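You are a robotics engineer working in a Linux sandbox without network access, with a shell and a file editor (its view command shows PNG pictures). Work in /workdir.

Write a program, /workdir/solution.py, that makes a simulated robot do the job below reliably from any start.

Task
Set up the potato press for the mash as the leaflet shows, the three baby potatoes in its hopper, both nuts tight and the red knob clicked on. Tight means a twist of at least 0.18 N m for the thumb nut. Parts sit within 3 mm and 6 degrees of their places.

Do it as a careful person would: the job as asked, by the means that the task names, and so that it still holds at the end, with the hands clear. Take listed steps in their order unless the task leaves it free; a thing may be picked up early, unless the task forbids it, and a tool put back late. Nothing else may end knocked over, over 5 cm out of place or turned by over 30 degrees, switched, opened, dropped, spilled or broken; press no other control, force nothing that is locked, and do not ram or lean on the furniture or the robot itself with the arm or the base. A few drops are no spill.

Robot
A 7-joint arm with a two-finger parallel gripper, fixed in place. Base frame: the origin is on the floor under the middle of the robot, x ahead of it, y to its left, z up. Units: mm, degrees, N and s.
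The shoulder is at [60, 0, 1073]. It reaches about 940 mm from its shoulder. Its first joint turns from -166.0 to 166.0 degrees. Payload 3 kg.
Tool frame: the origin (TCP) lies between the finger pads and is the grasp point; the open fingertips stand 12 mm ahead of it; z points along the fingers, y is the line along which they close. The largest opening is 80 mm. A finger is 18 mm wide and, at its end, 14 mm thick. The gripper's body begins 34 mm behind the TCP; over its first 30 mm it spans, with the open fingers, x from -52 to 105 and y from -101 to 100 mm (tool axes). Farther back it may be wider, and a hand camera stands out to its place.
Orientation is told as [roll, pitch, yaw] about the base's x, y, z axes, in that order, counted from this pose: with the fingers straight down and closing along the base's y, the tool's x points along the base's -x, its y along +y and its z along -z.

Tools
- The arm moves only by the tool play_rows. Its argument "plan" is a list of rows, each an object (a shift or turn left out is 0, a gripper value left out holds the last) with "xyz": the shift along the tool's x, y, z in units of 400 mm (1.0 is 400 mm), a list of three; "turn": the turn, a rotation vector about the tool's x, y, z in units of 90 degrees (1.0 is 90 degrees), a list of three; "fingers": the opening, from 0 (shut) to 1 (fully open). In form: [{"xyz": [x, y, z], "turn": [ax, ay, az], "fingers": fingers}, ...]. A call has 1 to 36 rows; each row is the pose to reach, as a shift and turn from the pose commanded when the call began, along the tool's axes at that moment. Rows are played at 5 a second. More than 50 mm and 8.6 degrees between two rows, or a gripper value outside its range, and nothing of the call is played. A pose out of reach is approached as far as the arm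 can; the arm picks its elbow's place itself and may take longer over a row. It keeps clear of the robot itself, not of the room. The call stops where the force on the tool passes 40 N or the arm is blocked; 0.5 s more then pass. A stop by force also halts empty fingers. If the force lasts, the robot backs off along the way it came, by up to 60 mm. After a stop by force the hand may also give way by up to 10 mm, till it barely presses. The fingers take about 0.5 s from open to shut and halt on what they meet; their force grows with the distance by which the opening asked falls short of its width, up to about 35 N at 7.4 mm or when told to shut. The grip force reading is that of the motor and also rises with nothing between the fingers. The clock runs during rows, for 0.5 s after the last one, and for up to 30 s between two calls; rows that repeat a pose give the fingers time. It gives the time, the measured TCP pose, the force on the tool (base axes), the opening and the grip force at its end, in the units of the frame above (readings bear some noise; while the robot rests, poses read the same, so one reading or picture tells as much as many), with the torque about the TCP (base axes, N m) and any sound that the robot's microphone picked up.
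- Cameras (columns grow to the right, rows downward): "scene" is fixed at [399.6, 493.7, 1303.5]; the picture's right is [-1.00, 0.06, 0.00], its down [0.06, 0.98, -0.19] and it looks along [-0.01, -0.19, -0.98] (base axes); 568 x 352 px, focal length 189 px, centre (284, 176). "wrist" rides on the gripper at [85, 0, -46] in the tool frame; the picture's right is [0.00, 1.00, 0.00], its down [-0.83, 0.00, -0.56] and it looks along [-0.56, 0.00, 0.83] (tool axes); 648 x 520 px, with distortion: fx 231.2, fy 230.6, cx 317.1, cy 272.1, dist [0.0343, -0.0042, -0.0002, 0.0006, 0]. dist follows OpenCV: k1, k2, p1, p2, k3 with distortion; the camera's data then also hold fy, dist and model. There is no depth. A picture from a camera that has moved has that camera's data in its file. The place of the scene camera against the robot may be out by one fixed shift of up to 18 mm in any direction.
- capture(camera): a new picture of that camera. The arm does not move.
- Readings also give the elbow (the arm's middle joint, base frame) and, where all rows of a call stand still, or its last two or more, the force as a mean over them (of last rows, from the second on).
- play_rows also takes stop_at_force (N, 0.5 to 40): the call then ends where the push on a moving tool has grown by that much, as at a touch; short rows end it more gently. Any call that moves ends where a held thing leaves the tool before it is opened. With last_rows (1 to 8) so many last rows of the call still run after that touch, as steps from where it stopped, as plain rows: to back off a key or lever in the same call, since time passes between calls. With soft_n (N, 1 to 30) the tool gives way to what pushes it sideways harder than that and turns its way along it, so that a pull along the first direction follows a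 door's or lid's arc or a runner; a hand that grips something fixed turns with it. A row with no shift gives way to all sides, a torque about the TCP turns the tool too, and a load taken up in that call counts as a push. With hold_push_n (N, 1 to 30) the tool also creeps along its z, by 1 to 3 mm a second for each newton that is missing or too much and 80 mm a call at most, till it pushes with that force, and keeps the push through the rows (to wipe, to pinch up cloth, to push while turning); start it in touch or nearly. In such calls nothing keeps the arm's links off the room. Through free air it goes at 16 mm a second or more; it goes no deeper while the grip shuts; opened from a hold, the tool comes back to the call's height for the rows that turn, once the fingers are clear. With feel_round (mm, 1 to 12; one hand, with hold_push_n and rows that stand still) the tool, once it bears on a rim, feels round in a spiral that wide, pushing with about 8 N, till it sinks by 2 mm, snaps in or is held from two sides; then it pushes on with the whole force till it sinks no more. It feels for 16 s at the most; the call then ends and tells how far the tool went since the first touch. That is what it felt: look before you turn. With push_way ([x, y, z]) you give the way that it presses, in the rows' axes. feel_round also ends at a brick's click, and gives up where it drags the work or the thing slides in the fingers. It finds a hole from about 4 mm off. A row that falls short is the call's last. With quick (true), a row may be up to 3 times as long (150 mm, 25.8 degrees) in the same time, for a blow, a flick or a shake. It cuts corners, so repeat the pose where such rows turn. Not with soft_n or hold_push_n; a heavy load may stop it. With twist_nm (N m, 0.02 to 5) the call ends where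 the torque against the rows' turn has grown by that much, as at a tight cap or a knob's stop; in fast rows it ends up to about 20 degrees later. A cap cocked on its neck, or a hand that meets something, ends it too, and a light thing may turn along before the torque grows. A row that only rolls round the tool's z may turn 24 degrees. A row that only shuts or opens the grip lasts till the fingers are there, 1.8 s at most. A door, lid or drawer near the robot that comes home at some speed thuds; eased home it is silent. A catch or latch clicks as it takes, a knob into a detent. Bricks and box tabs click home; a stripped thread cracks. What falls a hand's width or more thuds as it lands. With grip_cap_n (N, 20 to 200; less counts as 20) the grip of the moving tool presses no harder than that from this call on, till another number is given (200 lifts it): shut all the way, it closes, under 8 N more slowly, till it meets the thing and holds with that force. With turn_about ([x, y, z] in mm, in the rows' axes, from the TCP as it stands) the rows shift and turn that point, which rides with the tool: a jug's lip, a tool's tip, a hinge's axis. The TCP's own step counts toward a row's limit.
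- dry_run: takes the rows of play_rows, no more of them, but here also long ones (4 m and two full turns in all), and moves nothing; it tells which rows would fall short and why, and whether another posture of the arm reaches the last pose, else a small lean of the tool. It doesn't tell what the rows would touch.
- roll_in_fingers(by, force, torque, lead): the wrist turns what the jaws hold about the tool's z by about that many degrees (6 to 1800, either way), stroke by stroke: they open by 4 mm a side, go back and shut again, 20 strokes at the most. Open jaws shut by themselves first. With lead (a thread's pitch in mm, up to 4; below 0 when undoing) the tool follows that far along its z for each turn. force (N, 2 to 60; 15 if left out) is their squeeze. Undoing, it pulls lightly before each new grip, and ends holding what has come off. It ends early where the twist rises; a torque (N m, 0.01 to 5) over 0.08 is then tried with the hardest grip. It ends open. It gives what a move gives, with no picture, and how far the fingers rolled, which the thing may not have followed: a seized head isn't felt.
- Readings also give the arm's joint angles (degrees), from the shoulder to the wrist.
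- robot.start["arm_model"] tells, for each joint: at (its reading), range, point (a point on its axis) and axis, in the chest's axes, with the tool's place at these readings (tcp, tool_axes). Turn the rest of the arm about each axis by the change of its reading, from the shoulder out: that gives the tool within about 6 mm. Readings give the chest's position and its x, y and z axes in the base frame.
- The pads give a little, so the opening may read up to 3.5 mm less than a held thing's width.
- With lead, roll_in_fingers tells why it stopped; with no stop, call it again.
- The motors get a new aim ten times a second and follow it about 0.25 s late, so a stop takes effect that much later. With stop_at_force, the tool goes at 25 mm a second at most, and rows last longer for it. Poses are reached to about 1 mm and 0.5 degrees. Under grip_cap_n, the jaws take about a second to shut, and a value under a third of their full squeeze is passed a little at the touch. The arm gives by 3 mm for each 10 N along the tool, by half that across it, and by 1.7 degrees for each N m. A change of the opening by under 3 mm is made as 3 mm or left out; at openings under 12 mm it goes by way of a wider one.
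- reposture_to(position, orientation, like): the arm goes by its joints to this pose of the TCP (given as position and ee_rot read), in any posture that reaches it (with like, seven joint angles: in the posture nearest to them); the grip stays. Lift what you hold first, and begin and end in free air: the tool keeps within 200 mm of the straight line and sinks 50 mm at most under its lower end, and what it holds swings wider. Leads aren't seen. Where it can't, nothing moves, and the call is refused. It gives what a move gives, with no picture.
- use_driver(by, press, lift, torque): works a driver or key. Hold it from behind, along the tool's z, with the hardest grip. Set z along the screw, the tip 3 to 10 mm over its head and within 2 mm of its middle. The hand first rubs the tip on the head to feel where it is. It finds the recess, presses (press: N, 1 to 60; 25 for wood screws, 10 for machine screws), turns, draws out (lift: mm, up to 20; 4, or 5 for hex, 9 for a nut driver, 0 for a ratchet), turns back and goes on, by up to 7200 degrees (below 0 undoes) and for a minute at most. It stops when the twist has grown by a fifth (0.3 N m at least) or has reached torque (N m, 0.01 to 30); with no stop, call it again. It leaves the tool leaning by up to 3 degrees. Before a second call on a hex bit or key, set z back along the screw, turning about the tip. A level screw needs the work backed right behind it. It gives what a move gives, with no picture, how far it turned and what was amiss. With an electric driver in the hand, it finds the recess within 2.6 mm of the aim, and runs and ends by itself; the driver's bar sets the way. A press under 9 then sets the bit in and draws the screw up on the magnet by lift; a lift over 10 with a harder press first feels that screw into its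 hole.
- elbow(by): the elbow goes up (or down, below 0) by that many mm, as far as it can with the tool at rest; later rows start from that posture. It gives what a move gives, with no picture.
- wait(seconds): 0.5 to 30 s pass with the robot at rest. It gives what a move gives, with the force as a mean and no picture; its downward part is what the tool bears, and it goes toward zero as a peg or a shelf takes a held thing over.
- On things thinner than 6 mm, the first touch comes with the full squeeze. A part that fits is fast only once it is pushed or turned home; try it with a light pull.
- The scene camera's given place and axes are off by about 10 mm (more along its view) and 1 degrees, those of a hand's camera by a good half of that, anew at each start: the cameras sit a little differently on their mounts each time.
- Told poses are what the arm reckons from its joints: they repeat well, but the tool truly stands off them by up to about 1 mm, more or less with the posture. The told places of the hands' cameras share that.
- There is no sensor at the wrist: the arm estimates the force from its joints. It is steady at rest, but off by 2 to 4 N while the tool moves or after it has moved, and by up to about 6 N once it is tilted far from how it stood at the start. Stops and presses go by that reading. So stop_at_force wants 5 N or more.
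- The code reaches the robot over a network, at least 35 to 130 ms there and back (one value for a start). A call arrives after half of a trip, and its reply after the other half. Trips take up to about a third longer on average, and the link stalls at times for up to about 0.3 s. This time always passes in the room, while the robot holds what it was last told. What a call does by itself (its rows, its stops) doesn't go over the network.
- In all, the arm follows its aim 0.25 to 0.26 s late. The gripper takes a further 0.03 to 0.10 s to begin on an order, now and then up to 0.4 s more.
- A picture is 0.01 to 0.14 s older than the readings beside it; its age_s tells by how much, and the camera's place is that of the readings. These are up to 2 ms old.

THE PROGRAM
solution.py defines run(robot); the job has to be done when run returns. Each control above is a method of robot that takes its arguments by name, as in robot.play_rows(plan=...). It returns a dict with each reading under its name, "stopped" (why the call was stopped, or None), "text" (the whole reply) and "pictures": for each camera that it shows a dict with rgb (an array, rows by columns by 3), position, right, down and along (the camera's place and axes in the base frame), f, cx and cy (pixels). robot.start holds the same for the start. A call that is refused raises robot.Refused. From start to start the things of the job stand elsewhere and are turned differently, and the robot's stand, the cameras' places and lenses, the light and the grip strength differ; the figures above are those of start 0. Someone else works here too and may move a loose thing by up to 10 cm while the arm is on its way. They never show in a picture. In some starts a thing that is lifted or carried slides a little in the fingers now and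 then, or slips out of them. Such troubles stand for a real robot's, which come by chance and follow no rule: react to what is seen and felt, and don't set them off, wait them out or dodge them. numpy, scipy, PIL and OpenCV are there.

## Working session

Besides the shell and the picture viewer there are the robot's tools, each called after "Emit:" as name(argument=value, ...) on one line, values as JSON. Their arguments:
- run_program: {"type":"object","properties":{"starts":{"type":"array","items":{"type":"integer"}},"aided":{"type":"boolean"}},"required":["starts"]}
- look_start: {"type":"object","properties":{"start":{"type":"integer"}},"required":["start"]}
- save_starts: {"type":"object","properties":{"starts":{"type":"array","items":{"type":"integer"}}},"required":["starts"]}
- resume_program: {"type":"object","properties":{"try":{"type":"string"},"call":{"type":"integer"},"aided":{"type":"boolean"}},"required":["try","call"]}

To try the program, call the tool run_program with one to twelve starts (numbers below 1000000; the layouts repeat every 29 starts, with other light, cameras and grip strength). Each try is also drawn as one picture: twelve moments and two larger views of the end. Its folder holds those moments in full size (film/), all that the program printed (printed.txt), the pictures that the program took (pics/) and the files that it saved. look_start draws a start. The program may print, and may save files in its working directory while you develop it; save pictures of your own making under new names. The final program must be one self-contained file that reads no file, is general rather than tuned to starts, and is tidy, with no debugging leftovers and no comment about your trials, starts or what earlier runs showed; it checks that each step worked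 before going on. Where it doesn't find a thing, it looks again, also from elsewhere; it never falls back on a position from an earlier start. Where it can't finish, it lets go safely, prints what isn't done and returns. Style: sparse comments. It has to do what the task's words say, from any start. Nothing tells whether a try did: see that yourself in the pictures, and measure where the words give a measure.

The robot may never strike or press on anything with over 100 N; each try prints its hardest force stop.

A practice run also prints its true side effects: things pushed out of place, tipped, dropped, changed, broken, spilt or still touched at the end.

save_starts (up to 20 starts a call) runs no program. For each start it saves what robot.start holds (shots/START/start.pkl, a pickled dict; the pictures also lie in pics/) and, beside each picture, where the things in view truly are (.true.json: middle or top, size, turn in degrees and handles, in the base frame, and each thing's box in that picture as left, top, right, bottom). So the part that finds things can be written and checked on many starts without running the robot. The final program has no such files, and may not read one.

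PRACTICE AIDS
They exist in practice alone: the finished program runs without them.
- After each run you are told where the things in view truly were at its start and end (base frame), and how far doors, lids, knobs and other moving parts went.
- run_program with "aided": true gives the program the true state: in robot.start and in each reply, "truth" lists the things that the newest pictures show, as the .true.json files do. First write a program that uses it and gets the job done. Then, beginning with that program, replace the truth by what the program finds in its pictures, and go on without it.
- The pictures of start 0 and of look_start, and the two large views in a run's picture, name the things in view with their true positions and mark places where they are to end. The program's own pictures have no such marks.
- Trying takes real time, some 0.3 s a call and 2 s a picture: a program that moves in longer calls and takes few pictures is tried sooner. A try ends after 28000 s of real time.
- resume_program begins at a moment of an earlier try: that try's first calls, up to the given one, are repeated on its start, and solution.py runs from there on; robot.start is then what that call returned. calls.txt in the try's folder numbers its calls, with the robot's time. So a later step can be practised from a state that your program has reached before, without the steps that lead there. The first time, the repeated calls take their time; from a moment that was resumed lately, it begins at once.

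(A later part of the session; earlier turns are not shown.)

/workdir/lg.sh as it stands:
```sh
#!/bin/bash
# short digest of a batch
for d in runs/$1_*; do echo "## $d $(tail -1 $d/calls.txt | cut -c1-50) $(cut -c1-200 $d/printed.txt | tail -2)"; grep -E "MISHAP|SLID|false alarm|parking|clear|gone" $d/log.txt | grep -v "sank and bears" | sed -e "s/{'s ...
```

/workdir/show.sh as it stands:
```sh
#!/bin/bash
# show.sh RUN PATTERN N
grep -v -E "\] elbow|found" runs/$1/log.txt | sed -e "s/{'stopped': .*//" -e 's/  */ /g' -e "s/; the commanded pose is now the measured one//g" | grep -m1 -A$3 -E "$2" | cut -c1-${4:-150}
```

Emit:
run_program(starts=[116,118,135,136,138,139,140,141,142,119,120,121], aided=true)

```text
start 116: the program ran to its end; ended at 1032 s after 462 calls; force stops 0; side effects: none; picture: runs/032_start116/film.png
truly, at the start (base frame, mm): catch bowl middle [366.0, 713.0, 815.0], turned -45.0 degrees; black spacer middle [592.0, 253.0, 820.0], turned -45.0 degrees; black spacer middle [574.0, 219.0, 820.0], turned -150.0 degrees; hopper cradle middle [769.0, 324.0, 797.0], turned -45.0 degrees; steel hopper middle [476.0, 610.0, 829.0], turned -45.0 degrees; ricing disc middle [216.0, 674.0, 804.0], turned 2.0 degrees; boiled baby potato middle [307.0, 527.0, 806.0], turned -47.0 degrees; boiled baby potato middle [392.0, 534.0, 806.0], turned 23.0 degrees; boiled baby potato middle [388.0, 471.0, 806.0], turned 92.0 degrees; plunger middle [833.0, 176.0, 838.0], turned -45.0 degrees; cross bar middle [686.0, 256.0, 798.0], turned -45.0 degrees; guide bush middle [706.0, 439.0, 801.0], turned -69.0 degrees; thumb nut middle [718.0, 128.0, 799.0], turned -45.0 degrees; thumb nut middle [817.0, 45.0, 787.0], turned -96.0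 degrees; palm knob middle [901.0, 244.0, 805.0], turned -45.0 degrees; press stand middle [564.0, 423.0, 881.0], turned -45.0 degrees
truly, at the end (base frame, mm): catch bowl middle [565.0, 423.0, 829.0], turned -68.0 degrees; black spacer middle [618.0, 369.0, 834.0], turned -40.0 degrees; black spacer middle [510.0, 476.0, 834.0], turned -136.0 degrees; hopper cradle middle [564.0, 422.0, 867.0], turned -45.0 degrees; steel hopper middle [564.0, 423.0, 901.0], turned -50.0 degrees; plunger middle [564.0, 423.0, 956.0], turned 9.0 degrees; cross bar middle [564.0, 423.0, 955.0], turned -45.0 degrees; guide bush middle [564.0, 423.0, 960.0], turned -24.0 degrees; thumb nut middle [618.0, 369.0, 968.0], turned 6.0 degrees; thumb nut middle [511.0, 477.0, 968.0], turned -98.0 degrees; palm knob middle [564.0, 423.0, 1005.0], turned -20.0 degrees; press stand middle [564.0, 423.0, 881.0], turned -45.0 degrees; long pastry board middle [564.0, 423.0, 786.0], turned -45.0 degrees; measuring jug middle [834.0, 504.0, 833.0], turned -20.0 degrees

start 118: the program ran to its end; ended at 1026 s after 461 calls; force stops 0; side effects: none; picture: runs/032_start118/film.png
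truly, at the start (base frame, mm): catch bowl middle [798.0, 503.0, 815.0], turned 93.0 degrees; black spacer middle [613.0, -62.0, 820.0], turned -22.0 degrees; black spacer middle [608.0, -3.0, 820.0], turned 35.0 degrees; hopper cradle middle [823.0, -115.0, 797.0], turned -90.0 degrees; steel hopper middle [818.0, 295.0, 829.0], turned -90.0 degrees; ricing disc middle [643.0, 517.0, 804.0], turned 35.0 degrees; boiled baby potato middle [640.0, 355.0, 806.0], turned -92.0 degrees; boiled baby potato middle [705.0, 301.0, 806.0], turned -22.0 degrees; boiled baby potato middle [657.0, 259.0, 806.0], turned 47.0 degrees; plunger middle [763.0, -265.0, 838.0], turned -90.0 degrees; cross bar middle [716.0, -105.0, 798.0], turned -90.0 degrees; guide bush middle [648.0, -155.0, 801.0], turned -90.0 degrees; thumb nut middle [648.0, -218.0, 799.0], turned -90.0 degrees; thumb nut middle [624.0, -329.0, 792.0], turned 107.0 degrees; palm knob middle [776.0, -377.0, 793.0], turned -12.0 degrees
truly, at the end (base frame, mm): catch bowl middle [747.0, 100.0, 829.0], turned 67.0 degrees; black spacer middle [749.0, 24.0, 834.0], turned -23.0 degrees; black spacer middle [748.0, 176.0, 834.0], turned 54.0 degrees; hopper cradle middle [748.0, 100.0, 867.0], turned -90.0 degrees; steel hopper middle [748.0, 99.0, 901.0], turned -120.0 degrees; plunger middle [749.0, 100.0, 956.0], turned -59.0 degrees; cross bar middle [748.0, 100.0, 955.0], turned -90.0 degrees; guide bush middle [749.0, 100.0, 960.0], turned -66.0 degrees; thumb nut middle [748.0, 24.0, 968.0], turned -33.0 degrees; thumb nut middle [748.0, 176.0, 968.0], turned 69.0 degrees; palm knob middle [750.0, 100.0, 1005.0], turned 29.0 degrees; press stand middle [748.0, 100.0, 881.0], turned -90.0 degrees;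 long pastry board middle [748.0, 100.0, 786.0], turned -90.0 degrees; measuring jug middle [996.0, -34.0, 833.0], turned -65.0 degrees

start 135: the program ran to its end; ended at 1425 s after 721 calls; force stops 0; side effects: none; picture: runs/032_start135/film.png
truly, at the start (base frame, mm): catch bowl middle [201.0, 768.0, 815.0], turned -75.0 degrees; black spacer middle [400.0, 300.0, 820.0], turned 52.0 degrees; black spacer middle [490.0, 214.0, 820.0], turned -45.0 degrees; hopper cradle middle [628.0, 324.0, 797.0], turned -45.0 degrees; steel hopper middle [334.0, 610.0, 829.0], turned -45.0 degrees; ricing disc middle [112.0, 621.0, 804.0], turned -45.0 degrees; boiled baby potato middle [166.0, 527.0, 806.0], turned -47.0 degrees; boiled baby potato middle [250.0, 534.0, 806.0], turned 23.0 degrees; boiled baby potato middle [246.0, 471.0, 806.0], turned 92.0 degrees; plunger middle [692.0, 175.0, 838.0], turned -45.0 degrees; cross bar middle [545.0, 255.0, 798.0], turned -45.0 degrees; guide bush middle [532.0, 172.0, 801.0], turned -45.0 degrees; thumb nut middle [750.0, 91.0, 787.0], turned 78.0 degrees; thumb nut middle [687.0, 47.0, 787.0], turned 140.0 degrees; palm knob middle [760.0, 244.0, 805.0], turned -45.0 degrees; press stand middle [423.0, 423.0, 881.0], turned -45.0 degrees
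truly, at the end (base frame, mm): catch bowl middle [422.0, 424.0, 829.0], turned -109.0 degrees; black spacer middle [368.0, 476.0, 834.0], turned 66.0 degrees; hopper cradle middle [421.0, 422.0, 867.0], turned 135.0 degrees; steel hopper middle [422.0, 423.0, 901.0], turned -50.0 degrees; plunger middle [421.0, 422.0, 956.0], turned -10.0 degrees; cross bar middle [422.0, 423.0, 955.0], turned -45.0 degrees; guide bush middle [422.0, 422.0, 960.0], turned -31.0 degrees; thumb nut middle [475.0, 369.0, 968.0], turned 152.0 degrees; thumb nut middle [368.0, 477.0, 968.0], turned 148.0 degrees; palm knob middle [760.0, 244.0, 805.0], turned -45.0 degrees; press stand middle [422.0, 423.0, 881.0], turned -45.0 degrees; long pastry board middle [423.0, 423.0, 786.0], turned -45.0 degrees; press leaflet middle [481.0, 809.0, 913.0], turned -37.0 degrees; measuring jug middle [692.0, 503.0, 833.0], turned -20.0 degrees
Stopped, as the nut does not get tight. Not done: nut, knob

start 136: the program ran to its end; ended at 1573 s after 805 calls; force stops 0; side effects: none; picture: runs/032_start136/film.png
truly, at the start (base frame, mm): catch bowl middle [238.0, 740.0, 815.0], turned -59.0 degrees; black spacer middle [499.0, 218.0, 820.0], turned -40.0 degrees; black spacer middle [453.0, 231.0, 820.0], turned 52.0 degrees; hopper cradle middle [663.0, 288.0, 797.0], turned -45.0 degrees; steel hopper middle [370.0, 575.0, 829.0], turned -45.0 degrees; ricing disc middle [120.0, 585.0, 804.0], turned -55.0 degrees; boiled baby potato middle [201.0, 491.0, 806.0], turned -47.0 degrees; boiled baby potato middle [286.0, 499.0, 806.0], turned 23.0 degrees; boiled baby potato middle [282.0, 436.0, 806.0], turned 92.0 degrees; plunger middle [727.0, 140.0,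 838.0], turned -45.0 degrees; cross bar middle [581.0, 220.0, 798.0], turned -45.0 degrees; guide bush middle [728.0, -1.0, 790.0], turned -166.0 degrees; thumb nut middle [612.0, 92.0, 799.0], turned -45.0 degrees; thumb nut middle [655.0, 49.0, 799.0], turned -45.0 degrees; palm knob middle [800.0, 84.0, 793.0], turned 47.0 degrees; press stand middle [458.0, 387.0, 881.0], turned -45.0 degrees
truly, at the end (base frame, mm): catch bowl middle [458.0, 388.0, 829.0], turned -90.0 degrees; black spacer middle [405.0, 440.0, 834.0], turned 75.0 degrees; hopper cradle middle [458.0, 387.0, 867.0], turned -45.0 degrees; steel hopper middle [459.0, 388.0, 901.0], turned -51.0 degrees; plunger middle [458.0, 388.0, 956.0], turned -20.0 degrees; cross bar middle [458.0, 387.0, 955.0], turned -45.0 degrees; guide bush middle [458.0, 388.0, 960.0], turned -161.0 degrees; thumb nut middle [405.0, 441.0, 968.0], turned -16.0 degrees; thumb nut middle [512.0, 333.0, 968.0], turned 13.0 degrees; palm knob middle [800.0, 84.0, 793.0], turned 47.0 degrees; press stand middle [458.0, 387.0, 881.0], turned -45.0 degrees; long pastry board middle [458.0, 388.0, 786.0], turned -45.0 degrees; press leaflet middle [525.0, 748.0, 913.0], turned -42.0 degrees; measuring jug middle [728.0, 468.0, 833.0], turned -20.0 degrees
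Stopped, as the nut does not get tight. Not done: nut, knob

start 138: the program ran to its end; ended at 1061 s after 480 calls; force stops 0; side effects: none; picture: runs/032_start138/film.png
truly, at the start (base frame, mm): catch bowl middle [260.0, 748.0, 815.0], turned -45.0 degrees; black spacer middle [462.0, 282.0, 820.0], turned -87.0 degrees; black spacer middle [426.0, 315.0, 820.0], turned -48.0 degrees; hopper cradle middle [663.0, 359.0, 797.0], turned -45.0 degrees; steel hopper middle [370.0, 646.0, 829.0], turned -45.0 degrees; ricing disc middle [110.0, 669.0, 804.0], turned -7.0 degrees; boiled baby potato middle [201.0, 562.0, 806.0], turned -47.0 degrees; boiled baby potato middle [285.0, 570.0, 806.0], turned 23.0 degrees; boiled baby potato middle [281.0, 506.0, 806.0], turned 92.0 degrees; plunger middle [805.0, 137.0, 826.0], turned -178.0 degrees; cross bar middle [580.0, 291.0, 798.0], turned -45.0 degrees; guide bush middle [568.0, 207.0, 801.0], turned -45.0 degrees; thumb nut middle [721.0, 79.0, 787.0], turned -79.0 degrees; thumb nut middle [673.0, 50.0, 787.0], turned 49.0 degrees; palm knob middle [795.0, 280.0, 805.0], turned -45.0 degrees; press stand middle [458.0, 458.0, 881.0], turned -45.0 degrees
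truly, at the end (base frame, mm): catch bowl middle [459.0, 459.0, 829.0], turned -60.0 degrees; black spacer middle [512.0, 404.0, 834.0], turned -92.0 degrees; black spacer middle [404.0, 512.0, 834.0], turned -32.0 degrees; hopper cradle middle [459.0, 459.0, 867.0], turned -45.0 degrees; steel hopper middle [459.0, 459.0, 901.0], turned -51.0 degrees; plunger middle [459.0, 458.0, 956.0], turned -143.0 degrees; cross bar middle [458.0, 458.0, 955.0], turned -45.0 degrees; guide bush middle [458.0, 458.0, 960.0], turned 121.0 degrees; thumb nut middle [512.0, 404.0, 968.0], turned 70.0 degrees; thumb nut middle [404.0, 512.0, 968.0], turned 8.0 degrees; palm knob middle [459.0, 458.0, 1005.0], turned 0.0 degrees; press stand middle [458.0, 458.0, 881.0], turned -45.0 degrees; long pastry board middle [458.0, 458.0, 786.0], turned -45.0 degrees; measuring jug middle [728.0, 539.0, 833.0], turned -20.0 degrees

start 139: the program ran to its end; ended at 1562 s after 787 calls; force stops 0; side effects: none; picture: runs/032_start139/film.png
truly, at the start (base frame, mm): catch bowl middle [184.0, 802.0, 812.0], turned 32.0 degrees; black spacer middle [419.0, 282.0, 820.0], turned 137.0 degrees; black spacer middle [480.0, 248.0, 820.0], turned 168.0 degrees; hopper cradle middle [628.0, 324.0, 797.0], turned -45.0 degrees; steel hopper middle [334.0, 610.0, 829.0], turned -45.0 degrees; ricing disc middle [64.0, 650.0, 804.0], turned -70.0 degrees; boiled baby potato middle [166.0, 527.0, 806.0], turned -47.0 degrees; boiled baby potato middle [250.0, 534.0, 806.0], turned 23.0 degrees; boiled baby potato middle [246.0, 471.0, 806.0], turned 92.0 degrees; plunger middle [692.0, 175.0, 838.0], turned -45.0 degrees; cross bar middle [545.0, 255.0, 798.0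], turned -45.0 degrees; guide bush middle [448.0, 214.0, 801.0], turned -47.0 degrees; thumb nut middle [577.0, 127.0, 799.0], turned -45.0 degrees; thumb nut middle [702.0, 47.0, 787.0], turned 60.0 degrees; palm knob middle [800.0, 133.0, 793.0], turned -61.0 degrees; press stand middle [423.0, 423.0, 881.0], turned -45.0 degrees
truly, at the end (base frame, mm): catch bowl middle [424.0, 421.0, 829.0], turned -39.0 degrees; black spacer middle [370.0, 476.0, 834.0], turned 161.0 degrees; hopper cradle middle [424.0, 421.0, 867.0], turned -45.0 degrees; steel hopper middle [423.0, 422.0, 901.0], turned -50.0 degrees; plunger middle [441.0, 449.0, 939.0], turned -15.0 degrees; cross bar middle [424.0, 422.0, 955.0], turned -45.0 degrees; guide bush middle [424.0, 421.0, 960.0], turned -43.0 degrees; thumb nut middle [370.0, 476.0, 968.0], turned 29.0 degrees; thumb nut middle [477.0, 368.0, 968.0], turned 127.0 degrees; palm knob middle [536.0, 273.0, 805.0], turned -24.0 degrees; press leaflet middle [468.0, 802.0, 913.0], turned -43.0 degrees
Stopped, as the knob could not be fitted. Not done: knob

start 140: the program ran to its end; ended at 1107 s after 512 calls; force stops 0; side effects: none; picture: runs/032_start140/film.png
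truly, at the start (base frame, mm): catch bowl middle [172.0, 755.0, 815.0], turned 112.0 degrees; black spacer middle [445.0, 270.0, 820.0], turned -105.0 degrees; black spacer middle [490.0, 214.0, 820.0], turned -45.0 degrees; hopper cradle middle [628.0, 324.0, 797.0], turned -45.0 degrees; steel hopper middle [334.0, 610.0, 829.0], turned -45.0 degrees; ricing disc middle [68.0, 641.0, 804.0], turned 115.0 degrees; boiled baby potato middle [166.0, 527.0, 806.0], turned -47.0 degrees; boiled baby potato middle [250.0, 534.0, 806.0], turned 23.0 degrees; boiled baby potato middle [246.0, 471.0, 806.0], turned 92.0 degrees; plunger middle [691.0, 176.0, 838.0], turned -45.0 degrees; cross bar middle [545.0, 255.0, 798.0], turned -45.0 degrees; guide bush middle [532.0, 172.0, 801.0], turned -45.0 degrees; thumb nut middle [703.0, 41.0, 787.0], turned 96.0 degrees; thumb nut middle [619.0, 85.0, 799.0], turned -45.0 degrees; palm knob middle [779.0, 119.0, 793.0], turned -14.0 degrees; press stand middle [423.0, 423.0, 881.0], turned -45.0 degrees
truly, at the end (base frame, mm): catch bowl middle [423.0, 423.0, 829.0], turned 73.0 degrees; black spacer middle [476.0, 368.0, 834.0], turned -101.0 degrees; black spacer middle [369.0, 477.0, 834.0], turned -20.0 degrees; hopper cradle middle [422.0, 423.0, 867.0], turned -45.0 degrees; steel hopper middle [422.0, 422.0, 901.0], turned -49.0 degrees; plunger middle [423.0, 423.0, 956.0], turned -10.0 degrees; cross bar middle [422.0, 422.0, 955.0], turned -45.0 degrees; guide bush middle [423.0, 423.0, 960.0], turned -31.0 degrees; thumb nut middle [476.0, 369.0, 968.0], turned 167.0 degrees; thumb nut middle [369.0, 476.0, 968.0], turned 34.0 degrees; palm knob middle [423.0, 423.0, 1005.0], turned 81.0 degrees; press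 stand middle [422.0, 422.0, 881.0], turned -45.0 degrees; long pastry board middle [423.0, 423.0, 786.0], turned -45.0 degrees; measuring jug middle [692.0, 504.0, 833.0], turned -20.0 degrees; press leaflet middle [468.0, 791.0, 913.0], turned -52.0 degrees

start 141: the program ran to its end; ended at 1052 s after 492 calls; force stops 0; side effects: none; picture: runs/032_start141/film.png
truly, at the start (base frame, mm): catch bowl middle [296.0, 713.0, 815.0], turned -45.0 degrees; black spacer middle [853.0, 231.0, 820.0], turned 21.0 degrees; black spacer middle [465.0, 299.0, 820.0], turned -84.0 degrees; hopper cradle middle [699.0, 324.0, 797.0], turned -45.0 degrees; steel hopper middle [405.0, 610.0, 829.0], turned -45.0 degrees; ricing disc middle [166.0, 624.0, 804.0], turned -139.0 degrees; boiled baby potato middle [237.0, 527.0, 806.0], turned -47.0 degrees; boiled baby potato middle [321.0, 534.0, 806.0], turned 23.0 degrees; boiled baby potato middle [317.0, 471.0, 806.0], turned 92.0 degrees; plunger middle [762.0, 175.0, 838.0], turned -45.0 degrees; cross bar middle [616.0, 255.0, 798.0], turned -45.0 degrees; guide bush middle [800.0, 103.0, 790.0], turned -122.0 degrees; thumb nut middle [630.0, 435.0, 799.0], turned -131.0 degrees; thumb nut middle [690.0, 85.0, 799.0], turned -45.0 degrees; palm knob middle [750.0, 57.0, 799.0], turned 31.0 degrees; press stand middle [494.0, 423.0, 881.0], turned -45.0 degrees
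truly, at the end (base frame, mm): catch bowl middle [494.0, 422.0, 829.0], turned -58.0 degrees; black spacer middle [547.0, 368.0, 834.0], turned -78.0 degrees; hopper cradle middle [494.0, 422.0, 867.0], turned -45.0 degrees; steel hopper middle [494.0, 421.0, 901.0], turned -50.0 degrees; plunger middle [495.0, 422.0, 956.0], turned -20.0 degrees; cross bar middle [494.0, 422.0, 955.0], turned -45.0 degrees; guide bush middle [494.0, 422.0, 960.0], turned -79.0 degrees; thumb nut middle [440.0, 476.0, 968.0], turned -92.0 degrees; thumb nut middle [547.0, 368.0, 968.0], turned 32.0 degrees; palm knob middle [495.0, 422.0, 1005.0], turned -16.0 degrees; press stand middle [494.0, 422.0, 881.0], turned -45.0 degrees; long pastry board middle [494.0, 423.0, 786.0], turned -45.0 degrees; measuring jug middle [763.0, 503.0, 833.0], turned -20.0 degrees

start 142: the program ran to its end; ended at 1005 s after 450 calls; force stops 0; side effects: none; picture: runs/032_start142/film.png
truly, at the start (base frame, mm): catch bowl middle [761.0, 292.0, 815.0], turned -70.0 degrees; black spacer middle [607.0, -156.0, 820.0], turned -83.0 degrees; black spacer middle [598.0, -295.0, 820.0], turned -90.0 degrees; hopper cradle middle [773.0, -315.0, 797.0], turned -90.0 degrees; steel hopper middle [768.0, 95.0, 829.0], turned -90.0 degrees; ricing disc middle [611.0, 331.0, 802.0], turned -5.0 degrees; boiled baby potato middle [590.0, 155.0, 806.0], turned -92.0 degrees; boiled baby potato middle [655.0, 101.0, 806.0], turned -22.0 degrees; boiled baby potato middle [607.0, 59.0, 806.0], turned 47.0 degrees; plunger middle [728.0, -572.0, 826.0], turned 46.0 degrees; cross bar middle [666.0, -305.0, 798.0], turned -90.0 degrees; guide bush middle [598.0, -355.0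, 801.0], turned -90.0 degrees; thumb nut middle [634.0, -544.0, 787.0], turned -88.0 degrees; thumb nut middle [556.0, -208.0, 799.0], turned -118.0 degrees; palm knob middle [810.0, -465.0, 805.0], turned -90.0 degrees; press stand middle [698.0, -100.0, 881.0], turned -90.0 degrees
truly, at the end (base frame, mm): catch bowl middle [698.0, -100.0, 829.0], turned -100.0 degrees; black spacer middle [698.0, -176.0, 834.0], turned -82.0 degrees; black spacer middle [697.0, -23.0, 834.0], turned -68.0 degrees; hopper cradle middle [698.0, -100.0, 867.0], turned -90.0 degrees; steel hopper middle [698.0, -100.0, 901.0], turned -102.0 degrees; plunger middle [698.0, -98.0, 957.0], turned 79.0 degrees; cross bar middle [698.0, -100.0, 955.0], turned -90.0 degrees; guide bush middle [698.0, -99.0, 961.0], turned -76.0 degrees; thumb nut middle [697.0, -24.0, 968.0], turned -97.0 degrees; thumb nut middle [698.0, -176.0, 968.0], turned -80.0 degrees; palm knob middle [698.0, -97.0, 1006.0], turned 150.0 degrees; press stand middle [698.0, -100.0, 881.0], turned -90.0 degrees; long pastry board middle [698.0, -100.0, 786.0], turned -90.0 degrees; measuring jug middle [946.0, -234.0, 833.0], turned -65.0 degrees

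start 119: the program ran to its end; ended at 996 s after 452 calls; force stops 0; side effects: none; picture: runs/032_start119/film.png
truly, at the start (base frame, mm): catch bowl middle [203.0, 820.0, 812.0], turned -53.0 degrees; black spacer middle [590.0, 458.0, 820.0], turned 29.0 degrees; black spacer middle [418.0, 299.0, 820.0], turned 176.0 degrees; hopper cradle middle [663.0, 359.0, 797.0], turned -45.0 degrees; steel hopper middle [370.0, 646.0, 829.0], turned -45.0 degrees; ricing disc middle [102.0, 705.0, 803.0], turned -141.0 degrees; boiled baby potato middle [201.0, 562.0, 806.0], turned -47.0 degrees; boiled baby potato middle [285.0, 570.0, 806.0], turned 23.0 degrees; boiled baby potato middle [281.0, 506.0, 806.0], turned 92.0 degrees; plunger middle [727.0, 211.0, 838.0], turned -45.0 degrees; cross bar middle [580.0, 291.0, 798.0], turned -45.0 degrees; guide bush middle [475.0, 283.0, 801.0], turned -116.0 degrees; thumb nut middle [759.0, 124.0, 787.0], turned -151.0 degrees; thumb nut middle [723.0, 69.0, 787.0], turned 127.0 degrees; palm knob middle [795.0, 280.0, 805.0], turned -45.0 degrees; press stand middle [458.0, 458.0, 881.0], turned -45.0 degrees
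truly, at the end (base frame, mm): catch bowl middle [458.0, 458.0, 829.0], turned -111.0 degrees; black spacer middle [512.0, 404.0, 834.0], turned -170.0 degrees; hopper cradle middle [459.0, 458.0, 867.0], turned -45.0 degrees; steel hopper middle [459.0, 458.0, 901.0], turned -51.0 degrees; plunger middle [460.0, 458.0, 956.0], turned -10.0 degrees; cross bar middle [458.0, 458.0, 955.0], turned -45.0 degrees; guide bush middle [459.0, 458.0, 960.0], turned -18.0 degrees; thumb nut middle [405.0, 512.0, 968.0], turned -149.0 degrees; thumb nut middle [512.0, 404.0, 968.0], turned 167.0 degrees; palm knob middle [460.0, 458.0, 1005.0], turned 10.0 degrees; press stand middle [458.0, 458.0, 881.0], turned -45.0 degrees; long pastry board middle [458.0, 458.0, 786.0], turned -45.0 degrees; measuring jug middle [728.0, 539.0, 833.0], turned -20.0 degrees

start 120: the program ran to its end; ended at 1094 s after 497 calls; force stops 0; side effects: none; picture: runs/032_start120/film.png
truly, at the start (base frame, mm): catch bowl middle [763.0, 295.0, 815.0], turned -90.0 degrees; black spacer middle [594.0, -129.0, 820.0], turned 144.0 degrees; black spacer middle [598.0, -245.0, 820.0], turned -90.0 degrees; hopper cradle middle [773.0, -265.0, 797.0], turned -90.0 degrees; steel hopper middle [768.0, 145.0, 829.0], turned -90.0 degrees; ricing disc middle [636.0, 349.0, 804.0], turned -173.0 degrees; boiled baby potato middle [590.0, 205.0, 806.0], turned -92.0 degrees; boiled baby potato middle [655.0, 151.0, 806.0], turned -22.0 degrees; boiled baby potato middle [607.0, 109.0, 806.0], turned 47.0 degrees; plunger middle [718.0, -521.0, 826.0], turned -78.0 degrees; cross bar middle [666.0, -255.0, 798.0], turned -90.0 degrees; guide bush middle [576.0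, -182.0, 801.0], turned 138.0 degrees; thumb nut middle [598.0, -368.0, 799.0], turned -90.0 degrees; thumb nut middle [598.0, -428.0, 799.0], turned -90.0 degrees; palm knob middle [600.0, -502.0, 793.0], turned -168.0 degrees
truly, at the end (base frame, mm): catch bowl middle [698.0, -50.0, 829.0], turned -110.0 degrees; black spacer middle [697.0, -127.0, 834.0], turned -78.0 degrees; hopper cradle middle [697.0, -51.0, 867.0], turned -90.0 degrees; steel hopper middle [698.0, -51.0, 901.0], turned -100.0 degrees; plunger middle [699.0, -51.0, 956.0], turned -38.0 degrees; cross bar middle [698.0, -50.0, 955.0], turned -90.0 degrees; guide bush middle [698.0, -51.0, 960.0], turned 147.0 degrees; thumb nut middle [697.0, -126.0, 968.0], turned -84.0 degrees; thumb nut middle [698.0, 26.0, 968.0], turned -30.0 degrees; palm knob middle [699.0, -50.0, 1005.0], turned -177.0 degrees; press stand middle [698.0, -50.0, 881.0], turned -90.0 degrees; long pastry board middle [698.0, -50.0, 786.0], turned -90.0 degrees; measuring jug middle [946.0, -184.0, 833.0], turned -65.0 degrees; press leaflet middle [979.0, 162.0, 913.0], turned -92.0 degrees

start 121: the program ran to its end; ended at 785 s after 394 calls; force stops 0; side effects: none; picture: runs/032_start121/film.png
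truly, at the start (base frame, mm): catch bowl middle [144.0, 827.0, 815.0], turned 36.0 degrees; black spacer middle [309.0, 367.0, 820.0], turned 66.0 degrees; black spacer middle [346.0, 334.0, 820.0], turned 4.0 degrees; hopper cradle middle [557.0, 395.0, 797.0], turned -45.0 degrees; steel hopper middle [264.0, 681.0, 829.0], turned -45.0 degrees; ricing disc middle [16.0, 693.0, 804.0], turned 35.0 degrees; boiled baby potato middle [95.0, 598.0, 806.0], turned -47.0 degrees; boiled baby potato middle [180.0, 605.0, 806.0], turned 23.0 degrees; boiled baby potato middle [176.0, 542.0, 806.0], turned 92.0 degrees; plunger middle [621.0, 246.0, 838.0], turned -45.0 degrees; cross bar middle [474.0, 326.0, 798.0], turned -45.0 degrees; guide bush middle [462.0, 243.0, 801.0], turned -45.0 degrees; thumb nut middle [555.0, 86.0, 790.0], turned -152.0 degrees; thumb nut middle [673.0, 141.0, 787.0], turned -163.0 degrees; palm knob middle [689.0, 315.0, 805.0], turned -45.0 degrees; press stand middle [352.0, 494.0, 881.0], turned -45.0 degrees
truly, at the end (base frame, mm): catch bowl middle [351.0, 493.0, 829.0], turned 28.0 degrees; black spacer middle [405.0, 437.0, 834.0], turned 61.0 degrees; hopper cradle middle [352.0, 492.0, 867.0], turned -46.0 degrees; steel hopper middle [353.0, 493.0, 901.0], turned -42.0 degrees; plunger middle [353.0, 493.0, 956.0], turned -11.0 degrees; cross bar middle [352.0, 491.0, 955.0], turned -46.0 degrees; guide bush middle [353.0, 492.0, 960.0], turned -42.0 degrees; thumb nut middle [405.0, 437.0, 968.0], turned -102.0 degrees; palm knob middle [689.0, 315.0, 805.0], turned -45.0 degrees; press stand middle [352.0, 491.0, 881.0], turned -46.0 degrees; long pastry board middle [352.0, 494.0, 786.0], turned -45.0 degrees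; measuring jug middle [622.0, 574.0, 833.0], turned -20.0 degrees
Stopped, as the nut does not sit. Not done: nut, nut, knob
```

```bash
cd /workdir && ./lg.sh 032 120 14; for s in 135 136; do echo "## $s"; grep -E "nut |tighten|rolled|===== nut" runs/032_start$s/log.txt | grep -v found | sed -e 's/  */ /g' | cut -c1-230; done
```

```text
## runs/032_start116 462 1032.0 s play_rows 
[12] ===== clear bush
[13] MISHAP the hand met something on its way to the bush at [ 89.3 112.6 31.1] 
[18] gone bush
[18] ===== clear bush
[20] parking bush [-320. -60. 0.] 0.0 lean 5.1
## runs/032_start118 461 1026.0 s play_rows 
[70] parking nut [300. -60. 2.3] 0.0 lean 28.2
## runs/032_start119 452 995.6 s play_rows 
## runs/032_start120 497 1093.9 s play_rows 
[31] in hand 45 [31] 56 [31] 58 [31] SLID [31] [0.6 0.2 1.4] [-0.7 -0.3 2.3] 13.2 [31] ERR [-0.9 -0.4 -0.5] t1
[66] MISHAP stopped in row 4: the held thing left the tool; the commanded pose is now the measured one at [317.8 -99.1 1
[81] MISHAP stopped in row 10: the held thing left the tool; the commanded pose is now the measured one at [111. -25.9 2
[86] gone knob
## runs/032_start121 394 784.9 s play_rows Stopped, as the nut does not sit. Not done: nut, nut, knob
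[15] in hand 19 [15] 41 [15] SLID [15] 41 [15] [0.7 0.5 1.6] [-2.7 0.3 0.6] 5.9 [15] ERR [-2.4 0.4 -0.2] t3
## runs/032_start135 721 1424.8 s play_rows Stopped, as the nut does not get tight. Not done: nut, knob
[29] MISHAP the cradle is not there at [197.7 30.8 80.2] 
[36] MISHAP the cradle is held the wrong way at [198.6 13.6 64.3] 
[36] parking cradle [-340. 60. -0.] 0.0 lean 4.9
## runs/032_start136 805 1572.7 s play_rows Stopped, as the nut does not get tight. Not done: nut, knob
[15] in hand 8 [15] 43 [15] SLID [15] 67 [15] SLID [15] [-2.6 1.4 11.8] [-0.4 2. 0.8] 3.1 [15] ERR [ 0.4 0. -0. ] t2
[40] MISHAP the disc is not there at [-380.6 -99.8 90.3] 
[72] MISHAP stopped in row 5: the held thing left the tool; the commanded pose is now the measured one at [ 318. -101.1 
[77] gone nut
[80] in hand 30 [80] 36 [80] 47 [80] SLID [80] [-6. 1.1 4.2] [-0.7 -0.3 0. ] 25.2 [80] ERR [ 1.1 0.6 -3.1] t179
[81] MISHAP the nut has shifted in the fingers at [ 78.8 2.1 209.4] 
[81] parking nut [180. -20. 0.] 0.0 lean 0.7
[95] MISHAP the nut has shifted in the fingers at [-78.5 -1.4 206.1] 
[95] parking nut [-180. -0. -0.] 0.0 lean 0.2
[96] in hand 29 [96] 37 [96] 43 [96] SLID [96] [-9. -0.3 6.4] [ 0.7 -4.7 -0. ] 25.2 [96] ERR [ 5.2 -0.1 -6.3] t179
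## runs/032_start138 480 1060.9 s play_rows 
[15] in hand 44 [15] 56 [15] SLID [15] 58 [15] [-0.3 0.1 1.3] [-0.6 0.2 -0.4] 4.8 [15] ERR [-0.8 -0.6 -0.6] t1
[40] MISHAP the disc is not there at [-394.1 -97.4 89.6] 
[76] parking nut [340. -60. -0.] 0.0 lean 5.3
## runs/032_start139 787 1561.7 s play_rows Stopped, as the knob could not be fitted. Not done: knob
[15] in hand 46 [15] 64 [15] SLID [15] 66 [15] [-0.4 0.8 1.2] [-2. -0.6 -0.1] 3.7 [15] ERR [ 1.4 0.4 -0.8] t2
[74] MISHAP the knob does not click at [ -8. 14.7 193.6] 
[74] parking knob [180. -20. -0.] 0.0 lean 0.3
[84] MISHAP the knob does not click at [ -9.2 15.9 186. ] 
[84] parking knob [180. -20. -0.] 0.0 lean 0.5
[85] in hand 12 [85] 38 [85] SLID [85] 39 [85] [ 0.5 0.1 -4.4] [-0.2 17.6 -0. ] 41.1 [85] ERR [-4.5 0.1 2.5] t41
[94] MISHAP the knob does not click at [ -9.2 15.2 188.6] 
[94] parking knob [180. -20. -0.] 0.0 lean 0.3
[95] in hand 34 [95] 79 [95] SLID [95] 77 [95] [ 0.3 0.2 -4.1] [-0.2 22.2 -0. ] 40.6 [95] ERR [-1.2 0.8 2.5] t20
[104] MISHAP the knob does not click at [ -9.2 15.4 190.8] 
[104] parking knob [180. -40. -0.] 0.0 lean 0.1
[114] MISHAP the knob does not click at [ -9. 15.1 191.6] 
[114] parking knob [180. -20. -0.] 0.0 lean 0.4
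[124] MISHAP the knob does not click at [ -9. 15.6 191. ] 
## runs/032_start140 512 1107.0 s play_rows 
[15] in hand 47 [15] 60 [15] SLID [15] 60 [15] [-0.1 0. 0.9] [-0.4 0.1 -0.2] 3.2 [15] ERR [-0.7 -0.6 -0.2] t1
[56] MISHAP the bar is held the wrong way at [242.8 -31.7 63.6] 
[56] parking bar [-240. 20. 0.] 0.0 lean 0.2
[65] MISHAP stopped in row 5: the held thing left the tool; the commanded pose is now the measured one at [-271.6 39.5 2
## runs/032_start141 492 1052.2 s play_rows 
[12] ===== clear nut
[13] MISHAP the nut is not there at [ 88.6 103.9 79.9] 
[75] parking nut [260. 60. -0.] 0.0 lean 10.0
[83] parking knob [340. -60. 0.2] 0.0 lean 10.1
## runs/032_start142 450 1004.9 s play_rows 
[29] MISHAP the cradle is not there at [214.4 27.5 79.4] 
## 135
[78] ===== nut t 611.5
[81] nut touch 175.0 [ 1.2 -0.9 1.6]
[81] nut felt 175.0
[81] nut turned 174.3 26.0
[81] nut pulled [0. 0. 0.] [-2.5 -1.7 2.2]
[81] rolled 172.5 720.0 None 
[81] rolled 170.7 720.0 None 
[81] rolled 169.3 547.0 the twist at the wrist rose to the torque asked for 
[81] tighten 4 [12. 31. 21. 15. 10. 4. 9. 22. 37. 32. 25. 32. 34.] 
[82] ===== nut t 820.4
[85] nut touch 175.1 [-0.1 -1.4 3. ]
[85] nut felt 175.0
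[85] nut turned 174.4 26.0
[85] nut pulled [0. 0. 0.] [-2.1 -0.4 3.9]
[85] rolled 172.3 720.0 None 
[85] rolled 170.3 720.0 None 
[85] rolled 169.3 530.0 it turns too hard, or the strokes slip, at about 0.27 N m 
[85] tighten 9 [ 18. 18. 9. 11. 4. 1. -3. 9. 21. 13. 28. 1. 17. 18. 25. 30. 27. 30. 27. 2. 10. 14. 20. 18. 4. -15. 12. 17. 22. 18.] 
[85] rolled 169.8 123.0 the twist at the wrist rose to the torque asked for 
[85] tighten 6 [12. 4. 7. 20. 21. 43. 22. 25. 23. 21. 12. 3. 10. 6. -3. 19. 20. 38. 34. 19. 17. 19. 18. 15. 19. 3. -2. 11. 26. 36.] 
[85] rolled 169.5 63.0 the twist at the wrist rose to the torque asked for 
[85] tighten 11 [20. 13. -1. 3. 15. 27. 37. 25. 25. -2. -1. 11. 18. -0. -1. 3. 10. 20. 28. 8. 5. 20. 24. 8. -7. -6. -1. 7. 17. -0.] 
[85] rolled 169.5 720.0 None 
[85] tighten 13 [ 1. 2. -0. -7. 7. 19. 26. 26. 20. 19. 24. 12. 19. -3. -10. -12. 4. 10. 25. 28. 14. 20. 8. 10. 20. 11. -2. -15. 7. 26.] 
[85] rolled 169.3 98.0 the twist at the wrist rose to the torque asked for 
[85] tighten 6 [ 19. 6. 11. 6. 7. 18. 24. 34. 32. 28. 32. 24. 23. -1. 9. 7. -14. 12. 16. 11. 24. 20. 17. 28. 20. 23. 4. -0. 7. 15.] 
[85] rolled 169.0 515.0 None 
[85] tighten 5 [34. 29. 27. 17. 12. 22. 15. 21. 42. 20. 29. 21. 10. 13. 15. 18. 11. 12. 16. 3. 29. 29. 21. 16. 22. 17. 18. 18. 21. 9.] 
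## 136
[70] ===== nut t 570.8
[77] ===== nut t 598.7
[81] MISHAP the nut has shifted in the fingers at [ 78.8 2.1 209.4] {'stopped': None, 'mean force': [-0.22, -0.75, -0.39], 'moment': [0.17, -0.08, 0.02], 'opening': 25.2, 'grip_force': 31.1}
[81] parking nut [180. -20. 0.] 0.0 lean 0.7
[88] ===== nut t 660.0
[91] nut touch 175.4 [-1. -1.2 1.2]
[91] nut felt 175.3
[91] nut turned 174.6 25.5
[91] nut pulled [0. 0. 0.] [ 2.2 0.8 -0.3]
[91] rolled 172.8 720.0 None 
[91] rolled 170.5 720.0 None 
[91] rolled 169.2 522.0 the twist at the wrist rose to the torque asked for 
[91] tighten -4 [ 8. 16. 27. 36. 32. 36. 36.] 
[92] ===== nut t 867.2
[95] MISHAP the nut has shifted in the fingers at [-78.5 -1.4 206.1] {'stopped': None, 'mean force': [-1.19, 0.11, 0.21], 'moment': [0.11, -0.17, -0.01], 'opening': 25.2, 'grip_force': 31.0}
[95] parking nut [-180. -0. -0.] 0.0 lean 0.2
[102] ===== nut t 916.1
[105] nut touch 178.8 [-1.7 -1.6 1.3]
[105] nut felt 168.6
[105] nut turned 168.5 25.3
[105] nut pulled [-0.1 0.5 2.3] [-4.7 -0.9 -2.9]
[105] rolled 168.6 720.0 None 
[105] rolled 168.9 720.0 None 
[105] rolled 169.3 720.0 None 
[105] tighten -1 [ 5. 9. 1. -4. 1. 2. 1. 3. 4. 6. 3. -1. -5. 3. 5. 2. -3. -4. -1. 7. 9. 3. -4. 2. 2. 1. 1. -3. -6. -7.] 
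[105] rolled 168.7 720.0 None 
[105] tighten 0 [ -6. -2. -6. -8. -6. -4. -0. -8. -2. 2. 4. 3. 2. 2. 3. 0. 0. -2. -8. -10. -6. -8. -4. -8. -6. 3. 4. -2. -2. -2.] 
[105] rolled 168.3 720.0 None 
[105] tighten 1 [ -5. -7. -3. -3. -1. -1. -4. -3. -2. -4. -13. -1. -1. -1. -7. -6. -6. 0. -14. -13. -5. 3. 7. -1. -9. -9. -12. -12. -10. -9.] 
[105] rolled 168.7 720.0 None 
[105] tighten 7 [ 7. 5. 7. -3. -4. -4. 1. 6. -2. 2. -6. -12. -10. -11. -8. -3. 0. -11. -7. -8. -6. -18. -21. -13. -6. -2. -4. -5. -4. -5.] 
[105] rolled 168.6 720.0 None 
[105] tighten -4 [ 3. 7. 3. 6. 2. 6. 11. -7. -5. -1. -1. 10. -2. 2. 1. 11. 15. 10. 2. -4. 1. 9. 15. 14. 9. 13. 6. 14. 10. 6.] 
[105] rolled 168.8 720.0 None 
[105] tighten 5 [ -4. -3. -6. 2. -0. -0. -0. -10. -5. 2. 1. -9. -10. -0. -12. -8. 5. 5. -2. -7. -4. -2. -5. -6. -13. -11. -4. -8. -4. -3.] 
```

```bash
cd /workdir && ./show.sh 032_start139 "===== potato" 200 170 | grep -v -E "relook|closed|pick|gripped" | head -70; echo; echo; ./show.sh 032_start121 "stand" 200 150 | grep -E "=====|seat|stand|down|felt|nut|tight|roll|plunger"
```

```text
[42] ===== potato t 252.5
[43] down 0.2 
[44] potato in hopper 37 [-22.6 -1.4 101.4] ERR [-2.1 -1.2 -1.3] t55
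[44] potato in hopper 0 [-15.5 -22.8 101.4] ERR [ 8. 18.8 -1.3] t55
[44] ===== potato t 321.0
[45] down -0.7 
[46] potato in hopper 38 [ 22.3 1.5 101.4] ERR [ 0.1 -0.5 -2.2] t35
[46] potato in hopper 39 [-22.4 -1.2 101.4] ERR [-2.5 -1.2 -1.2] t55
[46] potato in hopper 4 [ -7.7 -21.2 101.4] ERR [ 1.3 23.3 -1.2] t55
[46] ===== potato t 379.9
[47] down -0.3 
[48] potato in hopper 42 [ 25.4 1.7 101.4] ERR [-0.3 0.5 -2.3] t35
[48] potato in hopper 34 [-22.2 -1.5 101.5] ERR [-1.4 -0.9 -1.3] t55
[48] potato in hopper 31 [ 1.3 -25.2 101.4] ERR [-1.2 -1.5 -2.2] t30
[48] ===== plunger t 416.2
[51] in hand 75 [51] 75 [51] 75 [51] [-0. 0.1 -0.1] [-0.3 0.1 -0. ] 11.6 [51] ERR [1.4 1.1 0.8] t1
[51] down 1.2 
[53] plunger 30 [ -8.2 15.5 204.5] 10.3 ERR [13.2 14.9 -8.1] t37
[53] ===== bar t 449.6
[56] in hand 54 [56] 56 [56] 56 [56] [ 0.1 -0.2 -0.1] [ 0.1 -0. 0. ] 17.3 [56] ERR [0.4 1.6 1.1] t0
[56] down 0.2 
[56] down 0.1 
[57] in hand 53 [57] 52 [57] 53 [57] [0. 0.2 0.2] [-0. 0.3 0. ] 17.3 [57] ERR [-0. 1.5 0.2] t0
[58] seat 62 [ 0.4 0.1 -0.1] 0.4 true [ 0.6 1. -0.9] t0
[58] ===== bush t 478.8
[61] in hand 52 [61] 53 [61] 54 [61] [-0. -0.2 0.1] [0. 0. 0.] 28.9 [61] ERR [ 0.2 -0. 0.7] t0
[61] down 0.2 
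[61] down 0.3 
[62] in hand 58 [62] 59 [62] 62 [62] [-0.5 0.1 -0.2] [-0.1 -0.2 -0. ] 28.9 [62] ERR [-0.2 0.5 0.4] t0
[63] seat 82 [0.8 0.4 0. ] 0.0 true [-0.2 -0.2 -0.7] t3
[63] ===== nut t 511.0
[66] in hand 37 [66] 43 [66] 38 [66] [ 0.4 -0.1 0.5] [-0. 0.1 0. ] 25.5 [66] ERR [0.3 0.7 0.6] t0
[66] nut touch 174.3 [-2.5 0.1 1.4]
[66] felt [0. 0. 0.] stopped in row 5: it sank and bears again, or is held from two sides; 
[66] nut felt 174.3
[66] nut turned 173.9 25.3
[66] nut pulled [0. 0. 0.] [-0.9 -0.9 -0.6]
[66] rolled 171.7 720.0 None 
[66] rolled 169.5 720.0 None 
[66] rolled 167.9 688.0 None 
[66] tighten 1 [32. 33. 42. 22. 6. 11. 21. 21. 39. 67. 52.] 
[67] seat 64 [-0.6 -0.5 -0.1] 0.1 true [-1.8 0.3 -0.9] t0
[67] ===== nut t 734.2
[70] in hand 41 [70] 40 [70] 35 [70] [ 0.4 -0.1 0.3] [0. 0.1 0. ] 25.3 [70] ERR [-0.1 0.4 0.7] t0
[70] nut touch 177.4 [-2.9 -1.6 -0.4]
[70] felt [-0.9 0.2 -3. ] stopped in row 5: it sank and bears again, or is held from two sides; 
[70] nut felt 174.4
[70] nut turned 173.9 25.3
[70] nut pulled [0. 0. 0.] [-1.8 0.5 1. ]
[70] rolled 172.3 720.0 None 
[70] rolled 170.0 720.0 None 
[70] rolled 167.7 658.0 the twist at the wrist rose to the torque asked for 
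[70] tighten 5 [ 6. 18. 24. 44. 50. 16. 24. 36.] 
[71] seat 62 [-0.6 -0.2 -0.2] 0.0 true [-1.7 0.3 -0.9] t0
[71] ===== knob t 953.1
[74] in hand 73 [74] 76 [74] 76 [74] [ 0.4 -0.2 0.5] [0. 0.1 0. ] 40.8 [74] ERR [0.9 0.5 0. ] t0
[74] knob touch 185.9
[74] knob 10 176.9 40.8 [-0.6 -1.1 6.8] None
[74] knob 15 176.9 40.8 [-1.2 -2.2 14.2] None
[74] knob 20 176.8 40.8 [-2. -3.2 19.2] None
[74] knob 25 176.7 40.8 [-2. -3.4 24.2] None
[74] knob 30 176.8 40.8 [-1.9 -3.5 29.5] None
[74] knob 40 176.6 40.8 [-2.9 -0.1 25.1] None
[74] knob 50 176.7 40.8 [-4.6 -1.4 27.1] None
[74] MISHAP the knob does not click at [ -8. 14.7 193.6] 
[74] parking knob [180. -20. -0.] 0.0 lean 0.3
[75] in hand 68 [75] 70 [75] 61 [75] [-0.2 -0.2 -0.3] [ 0.1 -0. -0. ] 40.8 [75] ERR [0.5 0.8 0.1] t2
[75] down 0.7 
[81] ===== knob t 1026.7
[84] in hand 76 [84] 79 [84] 78 [84] [-0. -0.2 0.1] [-0. 0.2 -0. ] 41.0 [84] ERR [0.2 0.4 0.4] t0


[1] stand 0.6 [347.1 490.6 792. ] 44.9
[12] stand [353.8 493.6 792. ] 44.9 64.3 [ -0.3 -44. 448.9] ERR [-1.8 0.4 -0.2] t0
[12] ===== bowl t 36.4
[16] down 0.3 
[18] seat 64 [-0.8 0.2 0.3] 0.2 true [-2.9 1.1 -0.3] t0
[19] ===== spacer t 104.2
[22] down 10.0 stopped in row 22: the force on the tool 
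[22] down 0.7 
[24] seat 56 [ 0.2 -0.5 -0. ] 0.3 true [-1.5 0.1 0.2] t0
[24] ===== spacer t 139.2
[27] down 56.7 stopped in row 11: the force on the tool 
[27] down -0.1 
[29] seat 38 [ 0.1 -0. -0. ] 0.2 true [-1.8 1.4 0.3] t0
[29] ===== cradle t 168.3
[32] down 0.9 
[34] seat 60 [-0.1 -0.1 0.2] 0.3 true [1.5 1. 0.2] t0
[34] ===== hopper t 200.1
[37] down 0.3 
[39] seat 31 [0.5 0.6 0.5] 0.3 true [-1.7 1.5 0.1] t0
[39] ===== disc t 225.0
[42] down 0.3 
[43] seat 39 [ 0. -0.3 -0.1] 0.2 true [-2.3 0.1 -1.3] t0
[43] ===== potato t 255.6
[44] down 0.6 
[45] ===== potato t 323.8
[46] down -0.1 
[47] ===== potato t 383.3
[48] down -0.5 
[49] ===== plunger t 429.1
[52] down 0.9 
[54] plunger 62 [ -0.7 1.3 207.3] 0.3 ERR [-1.5 0.1 2.7] t0
[54] ===== bar t 462.8
[57] down -0.2 
[57] down 18.9 stopped in row 4: the force on the tool 
[57] down 18.5 stopped in row 3: the force on the tool 
[58] down 0.4 
[58] down 0.3 
[60] seat 74 [-0.8 0.5 -0. ] 0.1 true [ 1.5 1. -0.1] t0
[60] ===== bush t 503.2
[63] down -0.1 
[63] down 0.5 
[65] seat 76 [0.3 0.3 0. ] 0.0 true [-0.7 1.4 0.1] t2
[65] ===== nut t 532.6
[68] nut touch 176.6 [-1.9 1. -0.7]
[68] felt [-1.7 -3.8 -2.4] stopped in row 5: it sank and bears again, or is held from two sides; 
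[68] nut felt 174.2
[68] nut turned 173.5 25.5
[68] nut pulled [0. 0. 0.] [-1.1 0.1 -1.5]
[68] rolled 171.2 720.0 None 
[68] rolled 169.6 720.0 None 
[68] rolled 167.2 720.0 None 
[68] tighten -3 [13. 16. 5. 0. 17. 10. 18. 43. 32. 42. 60.] 
[69] seat 17 [-0.3 1.1 0.1] 0.0 true [-3.4 -1.5 -0. ] t0
[70] seat 13 [-0.8 0.6 0.1] 0.0 true [-3.4 -1.5 -0. ] t0
[71] seat 14 [-0.6 0.9 0.2] 0.1 true [-3.4 -1.5 -0. ] t0
[71] seat at best 59 [-1.2 -1.9 -1.9] 23.5
```

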